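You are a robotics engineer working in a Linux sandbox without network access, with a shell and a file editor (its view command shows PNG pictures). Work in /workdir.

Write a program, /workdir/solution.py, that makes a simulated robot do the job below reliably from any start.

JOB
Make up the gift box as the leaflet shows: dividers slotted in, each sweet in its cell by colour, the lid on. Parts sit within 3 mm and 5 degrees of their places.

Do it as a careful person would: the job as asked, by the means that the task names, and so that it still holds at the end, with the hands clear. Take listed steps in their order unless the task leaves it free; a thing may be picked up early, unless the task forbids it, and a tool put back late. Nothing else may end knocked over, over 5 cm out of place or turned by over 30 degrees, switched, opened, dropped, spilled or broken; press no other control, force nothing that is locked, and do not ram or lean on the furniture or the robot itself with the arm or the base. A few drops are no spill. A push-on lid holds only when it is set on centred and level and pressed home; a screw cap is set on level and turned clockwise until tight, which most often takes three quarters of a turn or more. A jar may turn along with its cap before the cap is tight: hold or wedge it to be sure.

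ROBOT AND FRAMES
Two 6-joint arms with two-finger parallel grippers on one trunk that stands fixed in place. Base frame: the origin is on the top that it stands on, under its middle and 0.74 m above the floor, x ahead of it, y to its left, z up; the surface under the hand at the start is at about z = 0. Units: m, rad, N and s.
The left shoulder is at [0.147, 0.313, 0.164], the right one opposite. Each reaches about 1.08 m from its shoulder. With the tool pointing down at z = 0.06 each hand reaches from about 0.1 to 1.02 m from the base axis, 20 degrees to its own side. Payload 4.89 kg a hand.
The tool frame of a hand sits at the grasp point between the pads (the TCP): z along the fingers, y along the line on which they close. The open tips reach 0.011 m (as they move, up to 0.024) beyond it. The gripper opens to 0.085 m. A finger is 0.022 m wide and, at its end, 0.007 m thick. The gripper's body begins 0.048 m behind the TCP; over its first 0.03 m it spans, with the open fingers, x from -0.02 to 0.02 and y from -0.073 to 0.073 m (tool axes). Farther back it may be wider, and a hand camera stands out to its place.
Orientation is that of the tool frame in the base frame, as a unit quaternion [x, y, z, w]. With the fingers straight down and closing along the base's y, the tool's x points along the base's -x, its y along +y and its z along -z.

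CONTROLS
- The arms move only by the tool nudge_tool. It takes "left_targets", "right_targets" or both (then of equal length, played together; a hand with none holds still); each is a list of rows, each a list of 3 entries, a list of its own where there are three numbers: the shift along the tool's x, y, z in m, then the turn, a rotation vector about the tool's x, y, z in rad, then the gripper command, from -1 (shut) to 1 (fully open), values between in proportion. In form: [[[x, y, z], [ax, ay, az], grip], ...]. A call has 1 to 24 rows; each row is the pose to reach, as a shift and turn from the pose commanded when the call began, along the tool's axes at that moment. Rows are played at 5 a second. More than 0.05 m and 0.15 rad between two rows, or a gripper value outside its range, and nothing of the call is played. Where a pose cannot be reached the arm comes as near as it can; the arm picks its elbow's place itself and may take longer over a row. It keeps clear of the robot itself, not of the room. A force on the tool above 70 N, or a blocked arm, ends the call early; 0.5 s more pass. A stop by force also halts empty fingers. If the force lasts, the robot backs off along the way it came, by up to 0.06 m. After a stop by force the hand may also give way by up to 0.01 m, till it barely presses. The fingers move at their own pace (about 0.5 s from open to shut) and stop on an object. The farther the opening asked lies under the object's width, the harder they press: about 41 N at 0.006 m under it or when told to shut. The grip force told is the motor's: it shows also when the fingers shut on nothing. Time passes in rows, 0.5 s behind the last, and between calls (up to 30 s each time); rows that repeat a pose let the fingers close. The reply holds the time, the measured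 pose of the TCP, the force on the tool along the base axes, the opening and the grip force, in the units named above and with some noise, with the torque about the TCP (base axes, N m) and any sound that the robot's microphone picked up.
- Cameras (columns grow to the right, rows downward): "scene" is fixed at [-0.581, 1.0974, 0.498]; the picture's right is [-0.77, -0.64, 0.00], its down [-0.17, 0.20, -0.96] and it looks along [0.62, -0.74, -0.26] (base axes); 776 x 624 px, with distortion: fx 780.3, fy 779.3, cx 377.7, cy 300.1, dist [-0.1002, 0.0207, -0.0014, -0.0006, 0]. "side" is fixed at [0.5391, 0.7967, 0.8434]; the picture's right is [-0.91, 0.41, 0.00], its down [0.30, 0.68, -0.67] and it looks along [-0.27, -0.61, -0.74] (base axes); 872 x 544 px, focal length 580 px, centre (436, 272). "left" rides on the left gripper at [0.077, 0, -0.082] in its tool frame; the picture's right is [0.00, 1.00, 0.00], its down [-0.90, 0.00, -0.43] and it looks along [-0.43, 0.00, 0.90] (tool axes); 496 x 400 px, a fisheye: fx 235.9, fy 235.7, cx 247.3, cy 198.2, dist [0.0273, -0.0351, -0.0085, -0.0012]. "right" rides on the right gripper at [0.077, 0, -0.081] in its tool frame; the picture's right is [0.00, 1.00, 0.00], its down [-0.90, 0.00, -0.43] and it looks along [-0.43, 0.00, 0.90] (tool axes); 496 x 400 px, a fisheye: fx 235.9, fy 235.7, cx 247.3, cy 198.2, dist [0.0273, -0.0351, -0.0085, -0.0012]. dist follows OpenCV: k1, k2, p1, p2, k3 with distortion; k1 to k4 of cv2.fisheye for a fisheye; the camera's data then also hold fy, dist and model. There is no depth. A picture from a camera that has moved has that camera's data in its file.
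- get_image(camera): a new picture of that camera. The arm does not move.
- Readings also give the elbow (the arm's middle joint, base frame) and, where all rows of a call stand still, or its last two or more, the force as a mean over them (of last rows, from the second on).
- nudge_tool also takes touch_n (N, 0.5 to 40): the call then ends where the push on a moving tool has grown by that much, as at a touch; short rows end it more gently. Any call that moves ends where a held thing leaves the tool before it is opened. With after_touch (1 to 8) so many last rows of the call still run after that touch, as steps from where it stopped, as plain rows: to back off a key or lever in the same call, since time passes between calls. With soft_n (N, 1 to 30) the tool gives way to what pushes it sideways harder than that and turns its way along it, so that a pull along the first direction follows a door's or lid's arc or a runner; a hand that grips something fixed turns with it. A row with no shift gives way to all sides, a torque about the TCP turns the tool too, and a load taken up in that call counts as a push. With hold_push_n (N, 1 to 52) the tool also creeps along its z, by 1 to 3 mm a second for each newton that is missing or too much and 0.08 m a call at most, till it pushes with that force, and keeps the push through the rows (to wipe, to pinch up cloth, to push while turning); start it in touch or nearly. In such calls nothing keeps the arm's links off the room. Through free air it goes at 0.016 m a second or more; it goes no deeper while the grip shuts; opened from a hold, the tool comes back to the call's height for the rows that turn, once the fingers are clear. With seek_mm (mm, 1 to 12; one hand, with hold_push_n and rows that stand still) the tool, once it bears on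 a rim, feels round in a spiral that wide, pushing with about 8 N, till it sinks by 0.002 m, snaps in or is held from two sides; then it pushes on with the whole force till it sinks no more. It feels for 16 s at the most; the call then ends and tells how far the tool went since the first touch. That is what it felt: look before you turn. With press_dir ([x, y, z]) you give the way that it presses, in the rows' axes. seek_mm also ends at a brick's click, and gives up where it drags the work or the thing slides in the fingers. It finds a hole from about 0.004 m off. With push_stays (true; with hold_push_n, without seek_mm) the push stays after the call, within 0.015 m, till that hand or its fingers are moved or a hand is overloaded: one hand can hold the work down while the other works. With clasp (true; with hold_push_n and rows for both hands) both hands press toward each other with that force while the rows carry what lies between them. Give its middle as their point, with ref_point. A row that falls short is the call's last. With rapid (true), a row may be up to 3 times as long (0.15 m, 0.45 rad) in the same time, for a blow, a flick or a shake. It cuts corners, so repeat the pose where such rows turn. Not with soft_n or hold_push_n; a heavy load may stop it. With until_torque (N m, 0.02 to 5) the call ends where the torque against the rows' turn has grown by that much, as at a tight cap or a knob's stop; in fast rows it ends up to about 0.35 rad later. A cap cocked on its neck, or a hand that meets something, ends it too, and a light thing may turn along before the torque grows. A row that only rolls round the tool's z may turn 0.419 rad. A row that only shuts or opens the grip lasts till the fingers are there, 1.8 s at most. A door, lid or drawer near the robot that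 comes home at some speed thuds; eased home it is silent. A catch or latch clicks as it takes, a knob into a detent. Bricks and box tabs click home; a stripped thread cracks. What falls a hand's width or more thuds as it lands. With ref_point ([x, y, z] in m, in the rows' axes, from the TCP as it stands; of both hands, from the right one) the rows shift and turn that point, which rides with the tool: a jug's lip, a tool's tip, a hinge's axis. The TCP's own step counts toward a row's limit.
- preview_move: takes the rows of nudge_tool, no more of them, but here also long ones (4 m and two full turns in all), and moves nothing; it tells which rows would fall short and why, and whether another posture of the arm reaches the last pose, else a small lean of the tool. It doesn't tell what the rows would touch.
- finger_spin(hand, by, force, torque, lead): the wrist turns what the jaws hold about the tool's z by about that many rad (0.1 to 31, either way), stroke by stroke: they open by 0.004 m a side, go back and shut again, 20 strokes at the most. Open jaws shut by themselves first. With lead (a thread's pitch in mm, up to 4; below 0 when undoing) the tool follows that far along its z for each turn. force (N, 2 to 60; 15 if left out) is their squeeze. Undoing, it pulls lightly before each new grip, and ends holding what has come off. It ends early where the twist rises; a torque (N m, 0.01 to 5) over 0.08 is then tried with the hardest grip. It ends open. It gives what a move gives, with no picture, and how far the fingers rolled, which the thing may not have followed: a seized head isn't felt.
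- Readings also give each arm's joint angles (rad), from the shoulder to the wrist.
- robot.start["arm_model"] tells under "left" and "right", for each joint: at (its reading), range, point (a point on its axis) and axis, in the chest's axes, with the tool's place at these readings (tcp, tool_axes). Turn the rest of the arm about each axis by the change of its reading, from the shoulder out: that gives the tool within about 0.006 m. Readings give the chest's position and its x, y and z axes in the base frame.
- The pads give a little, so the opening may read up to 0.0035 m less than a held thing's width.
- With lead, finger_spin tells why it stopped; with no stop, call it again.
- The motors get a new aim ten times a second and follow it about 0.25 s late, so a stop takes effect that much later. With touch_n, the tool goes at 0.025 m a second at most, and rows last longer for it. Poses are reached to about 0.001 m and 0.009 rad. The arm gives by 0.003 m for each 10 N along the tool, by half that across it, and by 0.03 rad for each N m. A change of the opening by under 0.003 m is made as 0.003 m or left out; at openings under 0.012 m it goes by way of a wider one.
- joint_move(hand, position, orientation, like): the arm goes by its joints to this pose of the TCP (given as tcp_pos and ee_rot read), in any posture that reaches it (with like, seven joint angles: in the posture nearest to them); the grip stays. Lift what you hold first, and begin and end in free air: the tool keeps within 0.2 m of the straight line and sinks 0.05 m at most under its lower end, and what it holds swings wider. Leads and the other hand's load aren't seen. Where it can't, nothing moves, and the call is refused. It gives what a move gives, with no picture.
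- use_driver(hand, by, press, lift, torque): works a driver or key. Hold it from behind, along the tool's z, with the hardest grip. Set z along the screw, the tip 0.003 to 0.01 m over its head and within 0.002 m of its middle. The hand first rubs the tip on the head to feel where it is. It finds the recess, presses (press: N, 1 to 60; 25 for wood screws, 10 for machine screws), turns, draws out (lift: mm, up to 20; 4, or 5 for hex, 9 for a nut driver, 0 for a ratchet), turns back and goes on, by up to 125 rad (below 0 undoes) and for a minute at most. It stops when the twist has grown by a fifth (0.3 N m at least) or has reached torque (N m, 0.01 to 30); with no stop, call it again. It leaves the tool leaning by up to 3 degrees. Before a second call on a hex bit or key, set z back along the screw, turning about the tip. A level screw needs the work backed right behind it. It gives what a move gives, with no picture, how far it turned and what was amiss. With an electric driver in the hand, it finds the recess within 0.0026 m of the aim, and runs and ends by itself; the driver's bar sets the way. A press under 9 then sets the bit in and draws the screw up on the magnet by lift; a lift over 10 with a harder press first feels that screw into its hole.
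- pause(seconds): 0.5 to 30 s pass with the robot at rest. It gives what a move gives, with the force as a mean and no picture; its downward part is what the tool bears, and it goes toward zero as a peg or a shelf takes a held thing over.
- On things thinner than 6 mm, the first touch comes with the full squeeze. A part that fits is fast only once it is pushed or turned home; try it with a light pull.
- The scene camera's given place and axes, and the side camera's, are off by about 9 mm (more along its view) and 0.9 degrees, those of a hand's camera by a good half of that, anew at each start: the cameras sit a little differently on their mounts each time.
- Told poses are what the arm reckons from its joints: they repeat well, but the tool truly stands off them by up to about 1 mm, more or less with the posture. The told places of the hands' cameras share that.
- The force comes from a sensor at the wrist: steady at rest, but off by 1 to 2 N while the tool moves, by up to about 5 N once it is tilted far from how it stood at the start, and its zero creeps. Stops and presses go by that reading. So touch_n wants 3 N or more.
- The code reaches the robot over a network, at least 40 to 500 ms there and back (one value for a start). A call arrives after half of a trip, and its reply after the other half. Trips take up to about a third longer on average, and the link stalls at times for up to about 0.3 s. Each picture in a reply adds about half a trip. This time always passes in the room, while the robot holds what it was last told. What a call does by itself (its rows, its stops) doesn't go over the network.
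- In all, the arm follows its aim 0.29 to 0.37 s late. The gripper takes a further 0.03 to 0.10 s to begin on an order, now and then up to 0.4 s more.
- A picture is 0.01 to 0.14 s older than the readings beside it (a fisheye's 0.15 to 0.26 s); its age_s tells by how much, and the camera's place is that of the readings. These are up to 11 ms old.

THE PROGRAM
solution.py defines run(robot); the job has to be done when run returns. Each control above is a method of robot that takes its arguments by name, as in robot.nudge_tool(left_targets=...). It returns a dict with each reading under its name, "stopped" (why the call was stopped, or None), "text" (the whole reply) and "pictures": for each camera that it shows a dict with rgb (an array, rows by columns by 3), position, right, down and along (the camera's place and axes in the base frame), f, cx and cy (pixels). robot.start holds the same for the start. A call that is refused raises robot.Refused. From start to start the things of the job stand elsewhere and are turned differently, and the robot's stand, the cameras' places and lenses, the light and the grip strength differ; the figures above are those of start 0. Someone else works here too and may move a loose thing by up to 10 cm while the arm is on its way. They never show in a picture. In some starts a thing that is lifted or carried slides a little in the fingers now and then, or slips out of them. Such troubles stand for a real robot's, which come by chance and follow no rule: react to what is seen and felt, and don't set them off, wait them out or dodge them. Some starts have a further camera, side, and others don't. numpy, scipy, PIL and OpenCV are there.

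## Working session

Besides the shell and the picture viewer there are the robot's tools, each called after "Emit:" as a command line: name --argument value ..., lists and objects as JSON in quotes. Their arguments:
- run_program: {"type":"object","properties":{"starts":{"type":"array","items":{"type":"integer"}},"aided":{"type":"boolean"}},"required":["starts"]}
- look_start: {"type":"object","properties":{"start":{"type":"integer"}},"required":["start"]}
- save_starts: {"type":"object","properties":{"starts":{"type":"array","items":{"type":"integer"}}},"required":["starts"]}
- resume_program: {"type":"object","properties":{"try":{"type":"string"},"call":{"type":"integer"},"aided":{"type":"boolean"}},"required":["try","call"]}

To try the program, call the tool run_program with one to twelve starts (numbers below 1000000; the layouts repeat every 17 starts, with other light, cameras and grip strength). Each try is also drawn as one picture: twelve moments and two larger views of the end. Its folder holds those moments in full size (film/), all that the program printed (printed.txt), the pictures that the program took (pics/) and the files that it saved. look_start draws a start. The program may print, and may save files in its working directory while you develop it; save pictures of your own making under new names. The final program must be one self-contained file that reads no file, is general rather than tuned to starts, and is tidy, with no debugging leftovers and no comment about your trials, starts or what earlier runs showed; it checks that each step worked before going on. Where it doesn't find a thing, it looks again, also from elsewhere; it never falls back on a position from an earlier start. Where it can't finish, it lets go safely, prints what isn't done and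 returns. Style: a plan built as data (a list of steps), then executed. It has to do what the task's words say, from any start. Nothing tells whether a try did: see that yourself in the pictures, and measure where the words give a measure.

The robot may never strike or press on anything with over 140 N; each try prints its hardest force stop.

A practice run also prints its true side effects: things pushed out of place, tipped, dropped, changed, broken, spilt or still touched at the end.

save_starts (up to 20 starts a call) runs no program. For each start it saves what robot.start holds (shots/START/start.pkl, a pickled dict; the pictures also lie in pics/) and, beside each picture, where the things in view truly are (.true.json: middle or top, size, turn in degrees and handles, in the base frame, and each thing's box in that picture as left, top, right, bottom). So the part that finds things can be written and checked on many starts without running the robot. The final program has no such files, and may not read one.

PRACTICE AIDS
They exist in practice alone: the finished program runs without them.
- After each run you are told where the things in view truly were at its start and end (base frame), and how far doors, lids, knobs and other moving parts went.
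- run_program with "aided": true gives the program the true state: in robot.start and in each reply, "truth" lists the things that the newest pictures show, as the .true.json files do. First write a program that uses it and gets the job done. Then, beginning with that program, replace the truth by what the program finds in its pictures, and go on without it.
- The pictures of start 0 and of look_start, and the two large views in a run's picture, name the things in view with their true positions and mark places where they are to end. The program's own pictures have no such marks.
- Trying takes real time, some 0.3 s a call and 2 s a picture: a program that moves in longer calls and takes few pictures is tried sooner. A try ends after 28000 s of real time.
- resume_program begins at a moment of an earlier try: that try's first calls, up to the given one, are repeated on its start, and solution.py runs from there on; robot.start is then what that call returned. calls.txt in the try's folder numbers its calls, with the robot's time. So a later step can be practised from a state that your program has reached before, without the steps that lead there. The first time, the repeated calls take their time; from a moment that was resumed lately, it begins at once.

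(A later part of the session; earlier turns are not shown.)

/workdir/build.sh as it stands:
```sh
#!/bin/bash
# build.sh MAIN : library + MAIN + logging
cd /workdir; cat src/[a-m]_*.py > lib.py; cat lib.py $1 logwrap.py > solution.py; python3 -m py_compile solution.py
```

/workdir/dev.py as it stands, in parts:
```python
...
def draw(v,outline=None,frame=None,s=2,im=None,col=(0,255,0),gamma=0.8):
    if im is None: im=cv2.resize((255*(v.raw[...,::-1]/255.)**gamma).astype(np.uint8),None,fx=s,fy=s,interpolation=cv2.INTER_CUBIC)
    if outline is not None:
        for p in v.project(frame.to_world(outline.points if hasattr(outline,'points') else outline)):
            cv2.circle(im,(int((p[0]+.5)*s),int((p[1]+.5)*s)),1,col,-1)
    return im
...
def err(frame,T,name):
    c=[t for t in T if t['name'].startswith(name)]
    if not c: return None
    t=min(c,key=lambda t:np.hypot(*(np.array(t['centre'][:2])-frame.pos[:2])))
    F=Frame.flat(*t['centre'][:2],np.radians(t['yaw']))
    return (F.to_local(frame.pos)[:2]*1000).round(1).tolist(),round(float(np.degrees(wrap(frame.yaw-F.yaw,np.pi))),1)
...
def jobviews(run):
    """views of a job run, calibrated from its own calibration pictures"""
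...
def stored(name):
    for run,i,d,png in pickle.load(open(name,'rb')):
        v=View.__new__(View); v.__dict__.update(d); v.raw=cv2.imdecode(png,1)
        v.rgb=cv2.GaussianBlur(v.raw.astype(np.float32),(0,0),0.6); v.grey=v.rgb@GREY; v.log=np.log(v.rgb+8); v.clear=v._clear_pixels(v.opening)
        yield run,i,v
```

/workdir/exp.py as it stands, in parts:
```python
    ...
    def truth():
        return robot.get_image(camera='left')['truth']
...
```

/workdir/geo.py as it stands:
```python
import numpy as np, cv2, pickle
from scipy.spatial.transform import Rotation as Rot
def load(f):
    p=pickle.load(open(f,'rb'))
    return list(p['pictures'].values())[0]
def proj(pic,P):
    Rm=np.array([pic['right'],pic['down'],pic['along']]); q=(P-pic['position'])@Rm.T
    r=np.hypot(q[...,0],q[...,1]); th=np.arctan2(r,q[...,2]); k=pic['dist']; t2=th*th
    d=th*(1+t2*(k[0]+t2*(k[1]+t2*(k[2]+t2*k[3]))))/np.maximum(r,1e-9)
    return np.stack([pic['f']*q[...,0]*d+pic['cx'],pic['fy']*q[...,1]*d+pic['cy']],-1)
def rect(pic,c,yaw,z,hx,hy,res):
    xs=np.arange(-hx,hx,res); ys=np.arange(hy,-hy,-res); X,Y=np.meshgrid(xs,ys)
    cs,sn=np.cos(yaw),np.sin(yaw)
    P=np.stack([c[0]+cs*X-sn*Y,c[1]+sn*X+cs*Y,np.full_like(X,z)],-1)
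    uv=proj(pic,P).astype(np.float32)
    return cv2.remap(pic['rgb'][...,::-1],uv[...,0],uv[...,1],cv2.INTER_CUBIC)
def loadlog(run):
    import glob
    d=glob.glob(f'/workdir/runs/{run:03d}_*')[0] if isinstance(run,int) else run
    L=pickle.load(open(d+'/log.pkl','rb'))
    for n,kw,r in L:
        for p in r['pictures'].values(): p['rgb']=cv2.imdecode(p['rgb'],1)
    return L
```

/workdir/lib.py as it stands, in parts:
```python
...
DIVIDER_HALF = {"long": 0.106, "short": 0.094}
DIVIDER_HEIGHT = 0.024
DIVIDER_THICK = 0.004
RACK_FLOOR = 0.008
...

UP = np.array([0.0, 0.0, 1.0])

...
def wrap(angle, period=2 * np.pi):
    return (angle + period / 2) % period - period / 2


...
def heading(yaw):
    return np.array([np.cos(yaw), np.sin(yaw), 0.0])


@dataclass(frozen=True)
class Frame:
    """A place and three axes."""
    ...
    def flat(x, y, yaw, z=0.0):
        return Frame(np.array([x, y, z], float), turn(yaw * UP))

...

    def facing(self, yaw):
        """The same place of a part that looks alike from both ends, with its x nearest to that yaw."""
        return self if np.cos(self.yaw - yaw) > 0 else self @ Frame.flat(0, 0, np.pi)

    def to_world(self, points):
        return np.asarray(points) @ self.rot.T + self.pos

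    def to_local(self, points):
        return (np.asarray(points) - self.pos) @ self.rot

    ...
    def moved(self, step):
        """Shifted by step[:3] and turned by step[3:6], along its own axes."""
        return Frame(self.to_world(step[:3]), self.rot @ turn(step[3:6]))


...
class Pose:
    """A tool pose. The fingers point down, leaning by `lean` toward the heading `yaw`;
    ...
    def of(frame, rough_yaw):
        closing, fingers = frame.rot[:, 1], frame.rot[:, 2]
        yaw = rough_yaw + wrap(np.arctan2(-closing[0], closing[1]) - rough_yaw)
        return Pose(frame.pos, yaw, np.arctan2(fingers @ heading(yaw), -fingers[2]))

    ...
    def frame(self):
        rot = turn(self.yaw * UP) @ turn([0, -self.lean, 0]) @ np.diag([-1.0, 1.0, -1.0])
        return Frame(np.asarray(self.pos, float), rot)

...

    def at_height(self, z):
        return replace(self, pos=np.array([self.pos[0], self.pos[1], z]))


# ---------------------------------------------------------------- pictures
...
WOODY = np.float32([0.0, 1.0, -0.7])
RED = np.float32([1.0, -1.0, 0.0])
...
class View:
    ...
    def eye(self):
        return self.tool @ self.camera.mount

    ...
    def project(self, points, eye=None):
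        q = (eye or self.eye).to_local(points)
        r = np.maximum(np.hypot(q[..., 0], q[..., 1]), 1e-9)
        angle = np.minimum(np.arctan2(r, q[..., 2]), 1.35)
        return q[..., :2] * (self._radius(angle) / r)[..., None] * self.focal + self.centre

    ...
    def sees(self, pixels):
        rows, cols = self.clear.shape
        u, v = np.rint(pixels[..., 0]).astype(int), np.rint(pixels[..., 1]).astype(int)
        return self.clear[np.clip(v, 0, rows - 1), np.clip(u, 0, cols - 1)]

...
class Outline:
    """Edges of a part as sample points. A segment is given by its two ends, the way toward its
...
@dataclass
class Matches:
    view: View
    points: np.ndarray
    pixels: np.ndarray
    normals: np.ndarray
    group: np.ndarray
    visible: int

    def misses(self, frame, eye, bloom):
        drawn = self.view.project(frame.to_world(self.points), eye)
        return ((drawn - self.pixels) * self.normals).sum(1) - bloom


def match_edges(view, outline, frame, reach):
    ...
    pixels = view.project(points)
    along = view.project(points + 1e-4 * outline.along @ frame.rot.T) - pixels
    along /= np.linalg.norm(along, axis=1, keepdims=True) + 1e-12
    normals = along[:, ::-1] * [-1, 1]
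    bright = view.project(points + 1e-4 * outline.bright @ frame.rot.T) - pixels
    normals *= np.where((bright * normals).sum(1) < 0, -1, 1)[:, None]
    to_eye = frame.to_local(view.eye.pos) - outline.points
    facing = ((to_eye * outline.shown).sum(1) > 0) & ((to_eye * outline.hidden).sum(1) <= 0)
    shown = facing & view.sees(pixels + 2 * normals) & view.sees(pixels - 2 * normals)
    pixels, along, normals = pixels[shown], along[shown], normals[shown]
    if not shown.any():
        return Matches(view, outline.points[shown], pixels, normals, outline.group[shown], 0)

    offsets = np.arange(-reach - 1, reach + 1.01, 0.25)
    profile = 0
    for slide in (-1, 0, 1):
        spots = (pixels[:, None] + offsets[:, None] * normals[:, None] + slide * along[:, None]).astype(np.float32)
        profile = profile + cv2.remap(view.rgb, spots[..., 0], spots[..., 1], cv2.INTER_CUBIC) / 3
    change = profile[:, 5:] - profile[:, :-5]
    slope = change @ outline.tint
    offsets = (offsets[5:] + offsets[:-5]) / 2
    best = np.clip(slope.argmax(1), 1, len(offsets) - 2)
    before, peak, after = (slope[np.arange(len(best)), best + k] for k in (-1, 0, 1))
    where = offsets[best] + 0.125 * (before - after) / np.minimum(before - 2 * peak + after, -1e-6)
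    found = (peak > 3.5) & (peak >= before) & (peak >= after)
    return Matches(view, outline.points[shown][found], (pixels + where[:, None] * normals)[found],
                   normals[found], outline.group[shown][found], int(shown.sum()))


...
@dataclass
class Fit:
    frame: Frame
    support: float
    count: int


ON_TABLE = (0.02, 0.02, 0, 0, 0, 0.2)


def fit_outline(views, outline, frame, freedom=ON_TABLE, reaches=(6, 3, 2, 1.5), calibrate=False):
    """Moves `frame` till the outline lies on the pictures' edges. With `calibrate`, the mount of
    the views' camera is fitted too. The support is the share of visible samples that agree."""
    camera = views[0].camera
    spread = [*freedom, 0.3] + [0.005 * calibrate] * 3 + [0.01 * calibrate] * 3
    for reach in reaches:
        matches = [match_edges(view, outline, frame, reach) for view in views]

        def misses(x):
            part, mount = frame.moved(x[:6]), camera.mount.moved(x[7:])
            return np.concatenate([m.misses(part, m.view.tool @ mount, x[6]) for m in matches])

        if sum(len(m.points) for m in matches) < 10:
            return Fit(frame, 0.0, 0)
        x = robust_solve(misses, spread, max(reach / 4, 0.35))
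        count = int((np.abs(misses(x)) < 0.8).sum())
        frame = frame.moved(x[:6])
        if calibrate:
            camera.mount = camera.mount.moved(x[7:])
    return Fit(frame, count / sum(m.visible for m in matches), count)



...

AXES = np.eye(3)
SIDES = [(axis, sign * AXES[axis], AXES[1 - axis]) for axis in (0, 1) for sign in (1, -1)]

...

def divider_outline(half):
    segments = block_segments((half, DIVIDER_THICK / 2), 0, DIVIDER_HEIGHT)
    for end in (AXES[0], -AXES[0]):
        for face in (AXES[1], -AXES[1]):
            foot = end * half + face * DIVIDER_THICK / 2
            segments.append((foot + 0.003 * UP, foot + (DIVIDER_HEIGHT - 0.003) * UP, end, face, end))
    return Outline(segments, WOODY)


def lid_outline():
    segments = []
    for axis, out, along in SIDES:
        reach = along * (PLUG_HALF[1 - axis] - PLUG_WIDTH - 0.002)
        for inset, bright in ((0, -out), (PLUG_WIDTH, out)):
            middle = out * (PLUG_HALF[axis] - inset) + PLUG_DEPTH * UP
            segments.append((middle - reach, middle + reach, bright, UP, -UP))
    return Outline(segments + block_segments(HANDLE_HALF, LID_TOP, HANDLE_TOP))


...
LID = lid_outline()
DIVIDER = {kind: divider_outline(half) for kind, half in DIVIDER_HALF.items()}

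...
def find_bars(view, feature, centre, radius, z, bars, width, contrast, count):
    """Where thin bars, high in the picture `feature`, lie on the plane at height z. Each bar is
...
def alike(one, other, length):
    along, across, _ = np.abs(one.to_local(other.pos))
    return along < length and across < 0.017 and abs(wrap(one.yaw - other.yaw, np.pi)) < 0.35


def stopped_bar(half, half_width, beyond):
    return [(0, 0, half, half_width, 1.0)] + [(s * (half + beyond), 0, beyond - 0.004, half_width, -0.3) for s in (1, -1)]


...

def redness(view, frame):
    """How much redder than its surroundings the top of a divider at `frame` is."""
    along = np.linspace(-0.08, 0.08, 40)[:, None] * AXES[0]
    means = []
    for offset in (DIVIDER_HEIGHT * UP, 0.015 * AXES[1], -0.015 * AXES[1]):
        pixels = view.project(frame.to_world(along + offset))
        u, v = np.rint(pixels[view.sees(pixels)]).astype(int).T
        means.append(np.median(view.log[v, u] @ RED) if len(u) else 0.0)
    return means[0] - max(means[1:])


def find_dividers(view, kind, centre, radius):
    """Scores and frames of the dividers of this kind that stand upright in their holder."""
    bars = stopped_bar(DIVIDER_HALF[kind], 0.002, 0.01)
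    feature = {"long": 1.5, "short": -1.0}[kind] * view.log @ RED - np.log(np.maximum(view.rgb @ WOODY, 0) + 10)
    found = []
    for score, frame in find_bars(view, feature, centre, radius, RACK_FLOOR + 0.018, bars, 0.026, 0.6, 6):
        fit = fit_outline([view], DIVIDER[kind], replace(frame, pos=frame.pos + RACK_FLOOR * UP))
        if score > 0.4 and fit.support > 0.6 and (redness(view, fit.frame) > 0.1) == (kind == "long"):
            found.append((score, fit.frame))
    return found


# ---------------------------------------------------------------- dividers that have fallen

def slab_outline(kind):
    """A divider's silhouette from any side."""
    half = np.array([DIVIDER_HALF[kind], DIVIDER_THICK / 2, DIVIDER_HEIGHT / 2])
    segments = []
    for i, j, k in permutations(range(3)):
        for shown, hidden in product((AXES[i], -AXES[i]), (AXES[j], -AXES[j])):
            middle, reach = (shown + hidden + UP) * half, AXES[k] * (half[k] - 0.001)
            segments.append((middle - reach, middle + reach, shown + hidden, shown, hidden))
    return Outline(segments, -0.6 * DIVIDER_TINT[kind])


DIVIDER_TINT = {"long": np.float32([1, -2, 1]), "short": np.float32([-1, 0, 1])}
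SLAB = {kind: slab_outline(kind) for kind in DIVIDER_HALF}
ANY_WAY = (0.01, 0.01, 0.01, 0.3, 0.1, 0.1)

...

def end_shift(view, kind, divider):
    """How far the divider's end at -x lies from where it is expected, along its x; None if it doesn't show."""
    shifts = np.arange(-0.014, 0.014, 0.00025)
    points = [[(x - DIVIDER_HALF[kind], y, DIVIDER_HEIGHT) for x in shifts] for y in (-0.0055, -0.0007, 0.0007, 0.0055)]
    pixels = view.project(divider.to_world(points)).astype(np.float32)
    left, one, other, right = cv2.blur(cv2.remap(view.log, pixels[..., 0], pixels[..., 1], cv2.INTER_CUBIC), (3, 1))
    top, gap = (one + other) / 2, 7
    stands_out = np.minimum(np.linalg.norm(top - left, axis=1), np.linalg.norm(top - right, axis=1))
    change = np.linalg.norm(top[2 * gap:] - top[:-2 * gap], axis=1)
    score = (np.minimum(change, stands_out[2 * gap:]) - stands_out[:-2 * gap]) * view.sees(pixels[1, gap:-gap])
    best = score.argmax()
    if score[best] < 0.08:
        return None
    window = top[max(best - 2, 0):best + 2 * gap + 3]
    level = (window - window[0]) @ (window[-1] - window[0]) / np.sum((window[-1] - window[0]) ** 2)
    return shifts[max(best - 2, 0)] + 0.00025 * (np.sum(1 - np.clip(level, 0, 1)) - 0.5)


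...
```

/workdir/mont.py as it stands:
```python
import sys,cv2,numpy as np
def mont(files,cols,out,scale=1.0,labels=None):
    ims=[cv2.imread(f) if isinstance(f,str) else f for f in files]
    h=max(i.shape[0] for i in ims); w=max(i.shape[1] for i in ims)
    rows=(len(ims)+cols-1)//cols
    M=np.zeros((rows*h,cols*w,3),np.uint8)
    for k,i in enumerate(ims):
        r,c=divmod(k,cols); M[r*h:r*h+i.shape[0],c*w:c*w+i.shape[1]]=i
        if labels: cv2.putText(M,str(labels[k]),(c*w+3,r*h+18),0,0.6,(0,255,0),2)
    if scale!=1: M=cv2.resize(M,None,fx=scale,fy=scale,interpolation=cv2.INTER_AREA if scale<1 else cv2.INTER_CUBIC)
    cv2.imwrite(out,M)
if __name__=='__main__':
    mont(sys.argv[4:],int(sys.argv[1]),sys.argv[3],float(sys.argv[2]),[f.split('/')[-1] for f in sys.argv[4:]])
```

```bash
cd /workdir; cat > t2.py <<'E'
from dev import *
np.set_printoptions(precision=2,suppress=True,linewidth=200)
R={}
for run,i,v in stored('v/divs.pkl'):
    t=v.truth[0]; kind=t['name'].split()[0]; held=v.opening<0.01
    if held: continue
    P=Pose.of(v.tool,0); yaw=P.yaw+wrap(np.radians(t['yaw'])-P.yaw,np.pi)
    F=Frame.flat(*t['centre'][:2],yaw,RACK_FLOOR)
    row=[]
    for O in (DIVIDER,SLAB):
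      for dx in (0.002,-0.002):
        G=F.moved(np.array([dx,0.001,0,0,0,0.005]))
        f=fit_outline([v],O[kind],G,(0.003,0.01,0,0,0,0.05),(4,3,2,1.5))
        row+=[F.to_local(f.frame.pos)[0]*1000]
      row.append(f.support)
    if f.support>0.4: R.setdefault((kind,bool(v.tool.pos[2]>0.08),bool(P.lean<-0.4)),[]).append(row)
for k,r in sorted(R.items()):
    r=np.array(r); print(k,len(r),'\n mean',np.nanmean(r,0),' sd  ',np.nanstd(r,0),'\n min ',np.nanmin(r,0),' max ',np.nanmax(r,0))
E
timeout 550 python3 t2.py; grep -n "group" src/*.py | cut -c1-140
```

```text
('long', False, False) 17 
 mean [ 0.36 -0.01  0.69  0.31 -0.3   0.92]  sd   [0.52 0.97 0.06 0.53 1.11 0.04] 
 min  [-0.42 -2.65  0.54 -0.48 -2.44  0.8 ]  max  [1.3  1.29 0.77 1.17 1.17 0.98]
('long', False, True) 11 
 mean [ 1.37  0.35  0.68  1.05 -0.32  0.9 ]  sd   [0.43 1.71 0.08 0.5  1.9  0.09] 
 min  [ 0.6  -2.41  0.56  0.   -4.92  0.63]  max  [2.14 2.11 0.77 1.9  1.89 0.97]
('long', True, False) 42 
 mean [ 0.31 -1.08  0.69  0.47 -0.84  0.92]  sd   [0.74 1.82 0.07 1.12 1.58 0.05] 
 min  [-2.38 -5.49  0.48 -3.46 -4.75  0.78]  max  [2.11 0.94 0.79 4.08 1.   0.98]
('long', True, True) 26 
 mean [ 1.05 -0.88  0.68  1.16 -0.79  0.91]  sd   [1.54 2.76 0.08 1.08 1.72 0.07] 
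 min  [-1.95 -7.89  0.51 -0.8  -3.79  0.67]  max  [4.76 1.81 0.83 3.24 2.49 0.98]
('short', False, False) 11 
 mean [-0.01 -0.01  0.82  0.19 -0.16  0.9 ]  sd   [0.3  0.29 0.05 0.37 1.02 0.04] 
 min  [-0.3  -0.3   0.74 -0.34 -3.2   0.83]  max  [0.61 0.6  0.89 0.82 0.75 0.96]
('short', False, True) 1 
 mean [0.9  0.9  0.69 0.58 0.57 0.81]  sd   [0. 0. 0. 0. 0. 0.] 
 min  [0.9  0.9  0.69 0.58 0.57 0.81]  max  [0.9  0.9  0.69 0.58 0.57 0.81]
('short', True, False) 46 
 mean [-0.02 -0.77  0.75  0.32 -0.64  0.86]  sd   [0.9  1.24 0.1  1.28 1.27 0.12] 
 min  [-2.51 -4.72  0.48 -2.36 -4.64  0.41]  max  [3.17 0.87 0.91 5.7  0.82 0.99]
('short', True, True) 1 
 mean [-0.34 -0.33  0.78 -0.42 -0.44  0.95]  sd   [0. 0. 0. 0. 0. 0.] 
 min  [-0.34 -0.33  0.78 -0.42 -0.44  0.95]  max  [-0.34 -0.33  0.78 -0.42 -0.44  0.95]
src/b_view.py:114:        for group, (start, end, bright, shown, hidden) in enumerate(segments):
src/b_view.py:117:                samples.append([start + t * (end - start), (end - start) / length, bright, shown, hidden, [group] * 3])
src/b_view.py:118:        self.points, self.along, self.bright, self.shown, self.hidden, group = np.array(samples).transpose(1, 0, 2)
src/b_view.py:119:        self.group = group[:, 0].astype(int)
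src/b_view.py:129:    group: np.ndarray
src/b_view.py:151:        return Matches(view, outline.points[shown], pixels, normals, outline.group[shown], 0)
src/b_view.py:166:                   normals[found], outline.group[shown][found], int(shown.sum()))
```

```bash
cd /workdir; python3 - <<'E'
import re
p='src/a_head.py'; s=open(p).read()
a=s.index('@dataclass(frozen=True)\nclass Pose:')
s=s[:a]+'''DOWNWARD = np.diag([-1.0, 1.0, -1.0])


@dataclass(frozen=True)
class Pose:
    """A tool pose. The fingers point down, leaning by `lean` toward the heading `yaw` and by `roll` to the
    left of it. The hand's camera lies on the side opposite that heading. The yaw is not wrapped."""
    pos: np.ndarray
    yaw: float
    lean: float = 0.0
    roll: float = 0.0

    @staticmethod
    def of(frame, rough_yaw):
        yaw, pitch, roll = Rotation.from_matrix(frame.rot @ DOWNWARD).as_euler("ZYX")
        return Pose(frame.pos, rough_yaw + wrap(yaw - rough_yaw), -pitch, roll)

    @property
    def angles(self):
        return np.array([self.yaw, self.lean, self.roll])

    @property
    def frame(self):
        return Frame(self.pos, Rotation.from_euler("ZYX", self.angles * [1, -1, 1]).as_matrix() @ DOWNWARD)

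    @property
    def fingers(self):
        return self.frame.rot[:, 2]

    def shifted(self, step):
        return replace(self, pos=self.pos + step)

    def backed(self, distance):
        return self.shifted(-distance * self.fingers)

    def at_height(self, z):
        return replace(self, pos=np.array([self.pos[0], self.pos[1], z]))


def spot(x, y, z, yaw=0.0, lean=0.0):
    return Pose(np.array([x, y, z], float), yaw, lean)


@dataclass
class Block:
    """An obstacle: a cuboid about a frame, grown by `rounding` on all sides."""
    frame: Frame
    half: tuple
    rounding: float = 0.0

    def distance(self, points):
        outside = np.maximum(np.abs(self.frame.to_local(points)) - self.half, 0)
        return np.linalg.norm(outside, axis=1).min() - self.rounding
'''
s=s.replace('UP = np.array([0.0, 0.0, 1.0])','AXES = np.eye(3)\nUP = AXES[2]')
s=s.replace('''    def facing(self, yaw):''','''    def at_height(self, z):
        return replace(self, pos=np.array([self.pos[0], self.pos[1], z]))

    def facing(self, yaw):''')
open(p,'w').write(s)
p='src/c_box.py'; s=open(p).read()
s=s.replace('AXES = np.eye(3)\n','')
open(p,'w').write(s)
p='src/b_view.py'; s=open(p).read()
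s=s.replace('for group, (start, end, bright, shown, hidden) in enumerate(segments):','for start, end, bright, shown, hidden in segments:')
s=s.replace(', bright, shown, hidden, [group] * 3])',', bright, shown, hidden])')
s=s.replace('self.shown, self.hidden, group = np','self.shown, self.hidden = np').replace('        self.group = group[:, 0].astype(int)\n','')
s=s.replace('''class Matches:
    view: View
    points: np.ndarray
    pixels: np.ndarray
    normals: np.ndarray
    group: np.ndarray
    visible: int

    def misses(self, frame, eye, bloom):
        drawn = self.view.project(frame.to_world(self.points), eye)
''','''class Matches:
    """The samples of an outline that a picture should show, those that were found, and where."""
    view: View
    visible: np.ndarray
    found: np.ndarray
    pixels: np.ndarray
    normals: np.ndarray

    def misses(self, outline, frame, eye, bloom):
        drawn = self.view.project(frame.to_world(outline.points[self.found]), eye)
''')
s=s.replace('''    shown = facing & view.sees(pixels + 2 * normals) & view.sees(pixels - 2 * normals)
    pixels, along, normals = pixels[shown], along[shown], normals[shown]
    if not shown.any():
        return Matches(view, outline.points[shown], pixels, normals, outline.group[shown], 0)
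''','''    visible = np.flatnonzero(facing & view.sees(pixels + 2 * normals) & view.sees(pixels - 2 * normals))
    pixels, along, normals = pixels[visible], along[visible], normals[visible]
    if not len(visible):
        return Matches(view, visible, visible, pixels, normals)
''')
s=s.replace('''    return Matches(view, outline.points[shown][found], (pixels + where[:, None] * normals)[found],
                   normals[found], outline.group[shown][found], int(shown.sum()))''','''    return Matches(view, visible, visible[found], (pixels + where[:, None] * normals)[found], normals[found])''')
s=s.replace('''class Fit:
    frame: Frame
    support: float
    count: int
''','''class Fit:
    """The support is the share of visible samples that agree with the pictures, and `weakest` is
    the smaller of these shares on the edges along x and on those along y."""
    frame: Frame
    count: int = 0
    support: float = 0.0
    weakest: float = 0.0
''')
s=s.replace(''' The support is the share of visible samples that agree."""''','"""')
s=s.replace("m.misses(part, m.view.tool","m.misses(outline, part, m.view.tool")
s=s.replace('''        if sum(len(m.points) for m in matches) < 10:
            return Fit(frame, 0.0, 0)''','''        found = np.concatenate([m.found for m in matches])
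        if len(found) < 10:
            return Fit(frame)''')
s=s.replace("        count = int((np.abs(misses(x)) < 0.8).sum())\n","        agreeing = found[np.abs(misses(x)) < 0.8]\n")
s=s.replace("    return Fit(frame, count / sum(m.visible for m in matches), count)",'''    visible = np.concatenate([m.visible for m in matches])
    agree, shown = (np.abs(outline.along[samples, :2]).sum(0) for samples in (agreeing, visible))
    return Fit(frame, len(agreeing), len(agreeing) / len(visible), min(agree / np.maximum(shown, 20)))''')
open(p,'w').write(s)
E
./build.sh job.py; cat > t2.py <<'E'
from dev import *
import lib
np.set_printoptions(precision=2,suppress=True,linewidth=200)
out=[]
for run in sorted(glob.glob('runs/014_start*'))+sorted(glob.glob('runs/015_start*')):
    try: V,L=jobviews(run)
    except Exception as e: print(run,'skip',e); continue
    for i,v in V.items():
        P=Pose.of(v.tool,0)
        if v.side=='right' and abs(P.pos[2]-0.26)<0.01 and P.pos[1]<-0.2 and abs(P.lean+0.3)<0.03 and v.truth:
            d={k:x for k,x in v.__dict__.items() if k not in('rgb','grey','log','clear','raw')}
            out.append((run,i,d,cv2.imencode('.png',v.raw)[1]))
    del V,L
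pickle.dump(out,open('v/racks.pkl','wb')); print(len(out))
E
timeout 570 python3 t2.py
```

```text
70
```

```bash
cd /workdir; cat > t2.py <<'E'
from dev import *
import lib
np.set_printoptions(precision=1,suppress=True,linewidth=200)
n=0
for run,i,v in stored('v/racks.pkl'):
    n+=1
    if n%2: continue
    row=[]
    for kind in ('long','short'):
        T=[t for t in v.truth if t['name'].startswith(kind) and t['centre'][1]<-0.15 and abs(t['centre'][2]-0.02)<0.002]
        bars = stopped_bar(DIVIDER_HALF[kind], 0.002, 0.01)
        feature = {"long": 1.5, "short": -1.0}[kind] * v.log @ RED - np.log(np.maximum(v.rgb @ WOODY, 0) + 10)
        s=f'{kind[0]}{len(T)}:'
        for score, frame in find_bars(v, feature, (0.23,-0.28), 0.25, RACK_FLOOR + 0.018, bars, 0.026, 0.6, 6):
            if score<0.4: continue
            fs=[fit_outline([v], O[kind], frame.at_height(RACK_FLOOR)) for O in (DIVIDER,SLAB)]
            if (redness(v, fs[1].frame) > 0.1) != (kind == "long"): continue
            e=[err(f.frame,T,kind) if T else None for f in fs]
            ok=e[1] and abs(e[1][0][1])<5 and abs(e[1][0][0])<25
            if ok: s+=' [%.2f %.2f %.0f %.0f]'%(fs[0].support,fs[1].support,e[0][0][0],e[1][0][0])
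            elif max(f.support for f in fs)>0.5: s+=' X(%.2f %.2f)'%(fs[0].support,fs[1].support)
        row.append(s)
    print(run[5:],i,*row)
E
timeout 570 python3 t2.py
```

```text
014_start0 34 l2: [0.78 0.87 3 3] s2: [0.90 0.89 2 2] [0.92 0.86 1 1] X(0.70 0.61) X(0.79 0.54)
014_start1 34 l2: [0.79 0.88 2 2] s2: [0.92 0.83 1 2] [0.94 0.89 0 1] X(0.72 0.39)
014_start10 34 l2: [0.81 0.91 1 1] [0.80 0.84 2 2] s2: [0.93 0.80 1 1] [0.99 0.95 2 2] X(0.74 0.61)
014_start10 132 l0: s2: [0.90 0.86 0 0] [0.99 0.94 1 2]
014_start11 35 l2: [0.93 0.79 1 2] [0.88 0.85 1 1] X(0.56 0.66) s2:
014_start12 35 l2: [0.88 0.37 1 1] [0.92 0.95 1 1] X(0.74 0.35) s2: [0.91 1.00 0 1]
014_start15 35 l2: [0.89 0.86 1 1] [0.85 0.60 0 1] s2: [0.92 0.73 0 0] [0.83 0.95 0 0]
014_start2 34 l2: [0.76 0.82 2 2] s2: [0.89 0.87 2 2] [0.88 0.84 1 0] X(0.77 0.56) X(0.78 0.51)
014_start3 35 l2: [0.88 0.33 0 -0] [0.90 0.92 1 -0] X(0.82 0.50) X(0.86 0.31) s2: [0.93 0.96 0 -0]
014_start4 35 l2: [0.91 0.76 1 1] [0.92 0.83 1 -0] X(0.74 0.32) s2: [0.96 0.95 0 0] [0.95 0.96 0 2]
014_start4 129 l1: [0.88 0.88 1 1] X(0.87 0.87) X(0.74 0.47) X(0.74 0.33) s2: [0.96 0.96 -0 -0] [0.95 0.97 -0 1]
014_start4 165 l1: X(0.83 0.83) [0.22 0.20 -3 -2] X(0.74 0.40) s2: [0.96 0.96 0 0] [0.91 0.97 -0 1]
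014_start4 180 l1: X(0.88 0.85) [0.21 0.18 -3 -3] X(0.75 0.42) s2: [0.95 0.95 0 0] [0.92 0.96 -0 2]
014_start7 34 l2: [0.80 0.58 1 0] [0.86 0.87 1 2] s2: [0.96 0.96 0 1] [0.90 0.95 0 -0]
014_start8 34 l2: [0.88 0.93 1 1] [0.74 0.99 2 1] s2: [0.98 0.96 0 1]
014_start9 35 l2: [0.84 0.53 -0 -0] [0.87 0.69 1 0] X(0.81 0.34) s2: [0.96 0.96 1 -0] [0.98 0.97 -0 -1]
014_start9 84 l2: [0.84 0.65 1 1] [0.87 0.79 1 2] X(0.79 0.37) s2: [0.95 0.96 1 1] [0.94 0.96 0 -1]
015_start1 153 l2: [0.80 0.54 0 0] [0.84 0.95 0 -0] s2: [0.94 0.98 -0 0] [0.79 1.00 -0 -0] X(0.47 0.84)
015_start11 31 l2: [0.82 0.80 -1 -0] s2: [0.95 0.73 -0 -1] [0.94 0.95 -0 -0]
015_start11 62 l2: [0.92 0.70 1 1] [0.93 0.90 1 1] X(0.72 0.62) s2:
015_start13 105 l2: [0.96 0.48 2 2] [0.89 0.93 2 2] s2: [0.95 1.00 2 1]
015_start14 31 l2: [0.79 0.98 2 2] s2: [0.95 0.96 2 4] [0.76 0.70 -24 -24]
015_start14 94 l2: [0.80 0.59 1 1] [0.75 0.89 2 1] s2: [0.77 0.97 0 2] [0.83 0.96 0 0]
015_start16 82 l2: [0.91 0.91 1 0] [0.82 1.00 2 1] s2: [0.91 0.92 0 0]
015_start2 30 l2: [0.81 0.38 2 2] [0.72 0.83 4 3] s2: [0.96 0.87 2 2] [0.96 0.93 2 1]
015_start2 36 l2: s2: [0.85 0.85 2 2] [0.86 0.87 1 1] X(0.80 0.61) X(0.70 0.50)
015_start3 144 l2: [0.84 0.97 1 2] s2: [0.94 0.68 0 0] [0.91 0.89 1 2]
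015_start5 30 l2: [0.88 0.97 1 1] [0.69 0.98 0 -0] s2: [0.95 0.94 1 1] X(0.71 0.07)
015_start5 36 l2: [0.88 0.84 1 1] [0.79 0.69 2 2] X(0.64 0.35) s2: [0.97 0.67 1 1] [0.87 0.97 2 2] X(0.85 0.50)
015_start6 106 l2: [0.89 0.67 1 0] [0.80 0.98 1 1] s2: [0.91 0.99 0 0] [0.86 0.96 1 0]
015_start7 30 l2: [0.82 0.75 1 0] [0.77 0.95 0 0] s2: X(0.73 0.38) [0.78 0.96 -0 1]
015_start7 148 l2: [0.84 0.60 1 0] [0.93 0.85 1 1] s2: [0.96 0.96 1 0] [0.87 0.97 1 -0]
015_start8 33 l2: [0.92 0.95 -1 0] [0.64 0.77 29 24] s2: [0.92 0.90 0 0] [0.94 0.87 0 -0]
015_start9 31 l2: s2: [0.94 0.96 -1 0] [0.91 0.98 -0 1] X(0.67 0.17)
015_start9 149 l2: [0.85 0.63 -0 -1] [0.89 0.80 0 2] X(0.85 0.35) s2: [0.94 0.96 1 0] [0.96 0.97 -0 -0]
```

```bash
cd /workdir; cat > t2.py <<'E'
from dev import *
import lib
np.set_printoptions(precision=1,suppress=True,linewidth=200)
n=0; ims=[]; good=[]
for run,i,v in stored('v/racks.pkl'):
    n+=1
    if n%2: continue
    im=None
    for kind in ('long','short'):
        T=[t for t in v.truth if t['name'].startswith(kind) and t['centre'][1]<-0.15 and abs(t['centre'][2]-0.02)<0.002]
        for score, frame in find_dividers(v,kind,(0.23,-0.28),0.25):
            e=err(frame,T,kind) if T else None
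            ok=e and abs(e[0][1])<5 and abs(e[0][0])<25
            if ok: good.append(score)
            else:
                print(run[5:],i,kind,'%.2f'%score,frame.pos[:2]*1000,e); im=draw(v,DIVIDER[kind],frame,1,im)
    if im is not None: ims.append(im)
print(np.sort(good)[:15]*100)
mont(ims[:12],4,'v/a.png',0.8)
E
timeout 570 python3 t2.py
```

```text
014_start0 34 short 0.47 [ 138.4 -167.5] ([-7.6, -68.5], 0.7)
014_start12 35 long 0.55 [239.9 -97.6] ([-301.3, -6.6], 1.6)
014_start2 34 short 0.45 [  92.  -170.5] ([-6.6, -35.4], -0.1)
014_start2 34 short 0.41 [  59.4 -178.3] ([-6.4, -69.0], -0.5)
014_start3 35 long 0.60 [ 238.4 -109.5] ([-292.2, 0.0], 10.8)
014_start3 35 long 0.48 [ 426.  -115.2] ([-299.2, 153.5], 10.9)
014_start4 35 long 0.52 [231.2 -79.3] ([-310.9, -43.8], 19.2)
014_start4 35 long 0.43 [ 419.7 -116.9] ([-323.6, 113.8], 19.2)
014_start4 129 long 0.73 [355.1 -73.1] ([-349.1, 74.3], 18.8)
014_start4 129 long 0.58 [231.6 -80.9] ([-309.6, -43.0], 19.0)
014_start4 129 long 0.46 [ 419.3 -107.9] ([-332.0, 145.3], 19.1)
014_start4 165 long 0.73 [356.6 -94.5] ([-263.5, 42.8], 18.8)
014_start4 165 long 0.57 [231.5 -80.2] ([-245.0, -81.7], 19.0)
014_start4 180 long 0.72 [355.1 -72.2] ([-284.7, 35.6], 18.8)
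014_start4 180 long 0.58 [231.6 -80.6] ([-244.6, -81.5], 19.1)
015_start11 62 long 0.55 [173.5 -75.2] ([-250.5, -9.1], -0.5)
015_start2 36 short 0.45 [  91.5 -170.5] ([-6.8, -35.9], -0.2)
015_start2 36 short 0.42 [  54.6 -160. ] ([-25.3, -69.5], -0.4)
015_start5 30 short 0.41 [ 406.3 -256.5] ([-26.8, 101.3], 0.0)
015_start7 30 short 0.40 [ 398.6 -289.8] ([71.8, 107.2], -34.7)
015_start8 33 long 0.43 [ 269.8 -340.9] ([28.9, -0.2], -0.2)
015_start9 31 short 0.42 [ 432.2 -319.7] ([76.7, 111.4], -76.1)
[40.1 40.4 41.6 42.2 42.5 43.  43.3 43.7 44.4 44.7 44.7 45.1 46.5 46.7 46.8]
```

View /workdir/v/a.png

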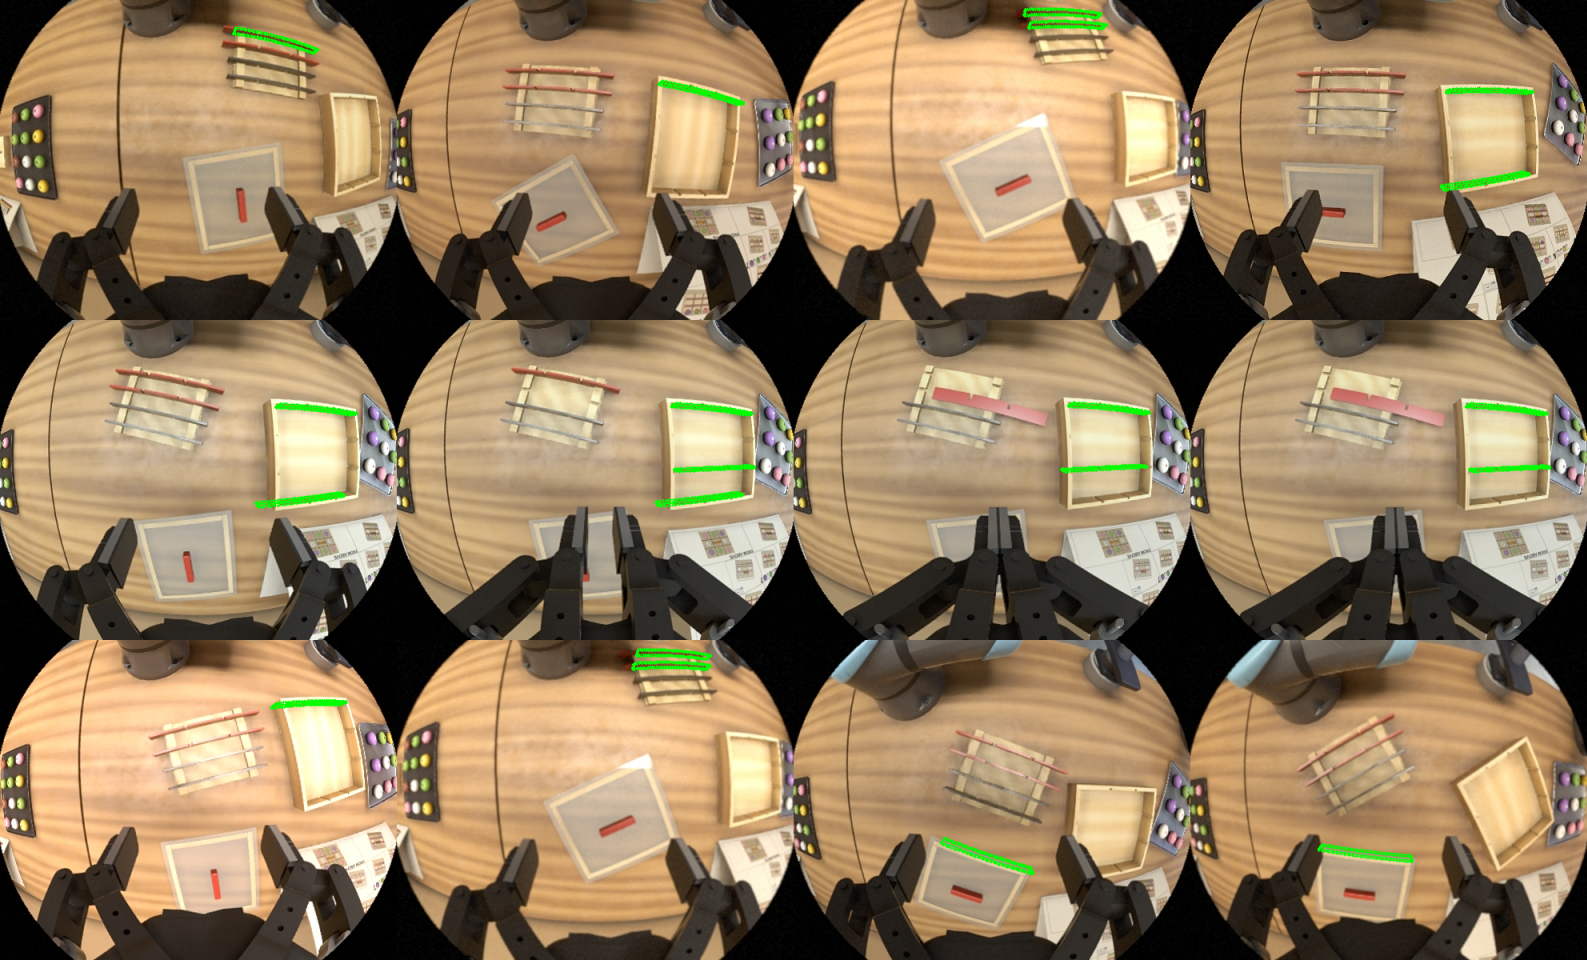

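```bash
cd /workdir; python3 - <<'E'
p='src/c_box.py'; s=open(p).read()
a=s.index('def redness(')
s=s[:a]+'''def redness(view, frame):
    """How much redder than its surroundings the top of a divider at `frame` is."""
    along = np.linspace(-0.08, 0.08, 40)[:, None] * AXES[0]
    means = []
    for offset in (DIVIDER_HEIGHT * UP, 0.015 * AXES[1], -0.015 * AXES[1]):
        pixels = view.project(frame.to_world(along + offset))
        u, v = np.rint(pixels[view.sees(pixels)]).astype(int).T
        means.append(np.median(view.log[v, u] @ RED) if len(u) else 0.0)
    return means[0] - max(means[1:])


def find_racked(views, kind, centre, radius):
    """The dividers of this kind that stand upright in their holder, the clearest first."""
    bars, fits = stopped_bar(DIVIDER_HALF[kind], 0.002, 0.01), []
    for view in views:
        feature = {"long": 1.5, "short": -1.0}[kind] * view.log @ RED - np.log(np.maximum(view.rgb @ WOODY, 0) + 10)
        for score, bar in find_bars(view, feature, centre, radius, RACK_FLOOR + 0.018, bars, 0.026, 0.6, 6):
            dark = fit_outline(views, DARK_DIVIDER[kind], bar.at_height(RACK_FLOOR))
            tinted = fit_outline(views, DIVIDER[kind], dark.frame, reaches=(2, 1.5))
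            red = max(redness(other, dark.frame) for other in views) > 0.1
            if red == (kind == "long") and dark.support + tinted.support + score > 1.6:
                fits.append(replace(dark, support=dark.support + tinted.support + score))
    return distinct(fits, lambda one, other: alike(one, other, 0.1))


def distinct(fits, same):
    kept = []
    for fit in sorted(fits, key=lambda fit: -fit.support):
        if not any(same(fit.frame, other.frame) for other in kept):
            kept.append(fit)
    return kept
'''
a=s.index('def divider_outline'); b=s.index('def lid_outline')
s=s[:a]+'''def divider_outline(kind, tint):
    """A divider's silhouette from any side."""
    half = np.array([DIVIDER_HALF[kind], DIVIDER_THICK / 2, DIVIDER_HEIGHT / 2])
    segments = []
    for i, j, k in permutations(range(3)):
        for shown, hidden in product((AXES[i], -AXES[i]), (AXES[j], -AXES[j])):
            middle, reach = (shown + hidden + UP) * half, AXES[k] * (half[k] - 0.001)
            segments.append((middle - reach, middle + reach, shown + hidden, shown, hidden))
    return Outline(segments, tint)


'''+s[b:]
s=s.replace('DIVIDER = {kind: divider_outline(half) for kind, half in DIVIDER_HALF.items()}','''DIVIDER_TINT = {"long": np.float32([1, -2, 1]), "short": np.float32([-1, 0, 1])}
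DIVIDER = {kind: divider_outline(kind, -0.6 * tint) for kind, tint in DIVIDER_TINT.items()}
DARK_DIVIDER = {kind: divider_outline(kind, WOODY) for kind in DIVIDER}''')
open(p,'w').write(s)
p='src/c_stray.py'; s=open(p).read()
a=s.index('def slab_outline'); b=s.index('ANY_WAY =')
s=s[:a]+s[b:]; s=s[:s.index('\n\ndef end_shift')].replace('SLAB[','DIVIDER[')
open(p,'w').write(s)
E
./build.sh job.py; cat > t2.py <<'E'
from dev import *
import lib
np.set_printoptions(precision=1,suppress=True,linewidth=200)
prev=None
for run,i,v in stored('v/racks.pkl'):
    if prev and prev[0]==run and i-prev[1]<5 and abs(v.tool.pos[0]-0.38)<0.01:
        row=[]
        for kind in ('long','short'):
            T=[t for t in v.truth+prev[2].truth if t['name'].startswith(kind) and t['centre'][1]<-0.15 and abs(t['centre'][2]-0.02)<0.002]
            s=kind[0]+':'
            for f in find_racked([prev[2],v],kind,(0.23,-0.28),0.25):
                e=err(f.frame,T,kind) if T else None
                ok=e and abs(e[0][1])<5 and abs(e[0][0])<35
                if ok: s+=' [%.2f %.0f %.0f]'%(f.support,*e[0])
                elif f.frame.pos[1]<-0.13: s+=' X(%.2f)'%f.support
            row.append(s)
        print(run[5:],i,*row)
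    prev=(run,i,v)
E
timeout 570 python3 t2.py
```

```text
014_start0 34 l: [2.49 2 -0] [2.47 2 -0] s: [2.59 2 -1] [2.34 1 -1]
014_start1 34 l: [2.42 1 1] [2.41 1 0] s: [2.55 1 1] [2.54 -0 0]
014_start10 34 l: [2.64 1 0] [2.43 1 1] s: [2.27 1 1] [2.15 1 1]
014_start10 132 l: s: [2.27 0 1] [2.06 1 0]
014_start11 35 l: [2.24 1 -1] [2.24 1 -1] s: [2.36 -0 -0] [1.82 0 -0]
014_start12 35 l: [2.32 2 0] [2.21 1 -0] s: [2.22 2 1] [2.06 0 0]
014_start15 35 l: [2.74 1 1] [2.30 0 0] s: [2.15 1 1] [1.97 0 1]
014_start2 34 l: [2.39 2 -1] [2.28 3 -1] s: [2.51 1 -1] [2.35 2 -2]
014_start3 35 l: [2.50 1 1] [2.24 1 1] s: [2.18 1 1] [1.96 0 1]
014_start4 35 l: [2.64 1 1] [2.29 1 0] s: [2.30 0 0] [1.97 0 0]
014_start4 129 l: [2.68 1 1] s: [2.36 -0 1] [2.04 -0 1]
014_start4 165 l: s: [2.29 -0 1] [1.96 0 0]
014_start4 180 l: s: [2.29 -0 1] [1.92 0 0]
014_start7 34 l: [2.45 0 -0] [2.37 1 0] s: [2.18 -0 0] [2.14 -0 -0]
014_start8 34 l: [2.22 1 -1] [2.16 1 -0] s: [2.55 1 -1] [1.97 0 -1]
014_start9 35 l: [2.39 0 0] [2.33 0 -1] s: [2.49 -0 -1] [2.21 -0 -1]
014_start9 84 l: [2.36 0 -0] [2.35 0 -0] s: [2.44 -0 -0] [2.28 -0 -1]
015_start1 156 l: [2.39 1 0] [2.36 1 -0] s: [2.59 -0 -0] [2.59 1 1]
015_start11 62 l: [2.25 1 -1] [2.21 1 -0] s: [2.38 0 -0] [2.04 0 0]
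015_start13 108 l: [2.62 2 -0] [2.55 4 -0] s: [2.41 2 -1] [2.01 2 -1]
015_start14 94 l: [2.45 1 0] [2.25 2 0] s: [2.15 1 0] [1.97 1 -0]
015_start16 85 l: [2.57 1 -2] [2.43 1 -2] s: [2.17 0 -2] [2.09 1 -2]
015_start2 36 l: [2.32 3 -2] [2.28 2 -2] s: [2.52 1 -2] [2.36 2 -2]
015_start3 147 l: [2.48 1 1] [2.25 1 0] s: [2.24 0 1] [2.01 0 1]
015_start5 36 l: [2.76 1 0] [2.27 1 1] s: [2.32 1 0] [2.01 1 0]
015_start6 109 l: [2.63 2 -0] [2.45 1 -0] s: [2.50 1 -0] [2.48 0 -0]
015_start7 148 l: [2.44 1 -0] [2.36 1 0] s: [2.17 0 -0] [2.09 0 -0]
015_start8 36 l: [2.21 0 -0] [2.17 1 -1] s: [2.55 1 -1] [2.03 0 -0]
015_start9 149 l: [2.37 -0 0] [2.29 -0 -0] s: [2.42 -0 -1] [2.39 -0 -0]
```

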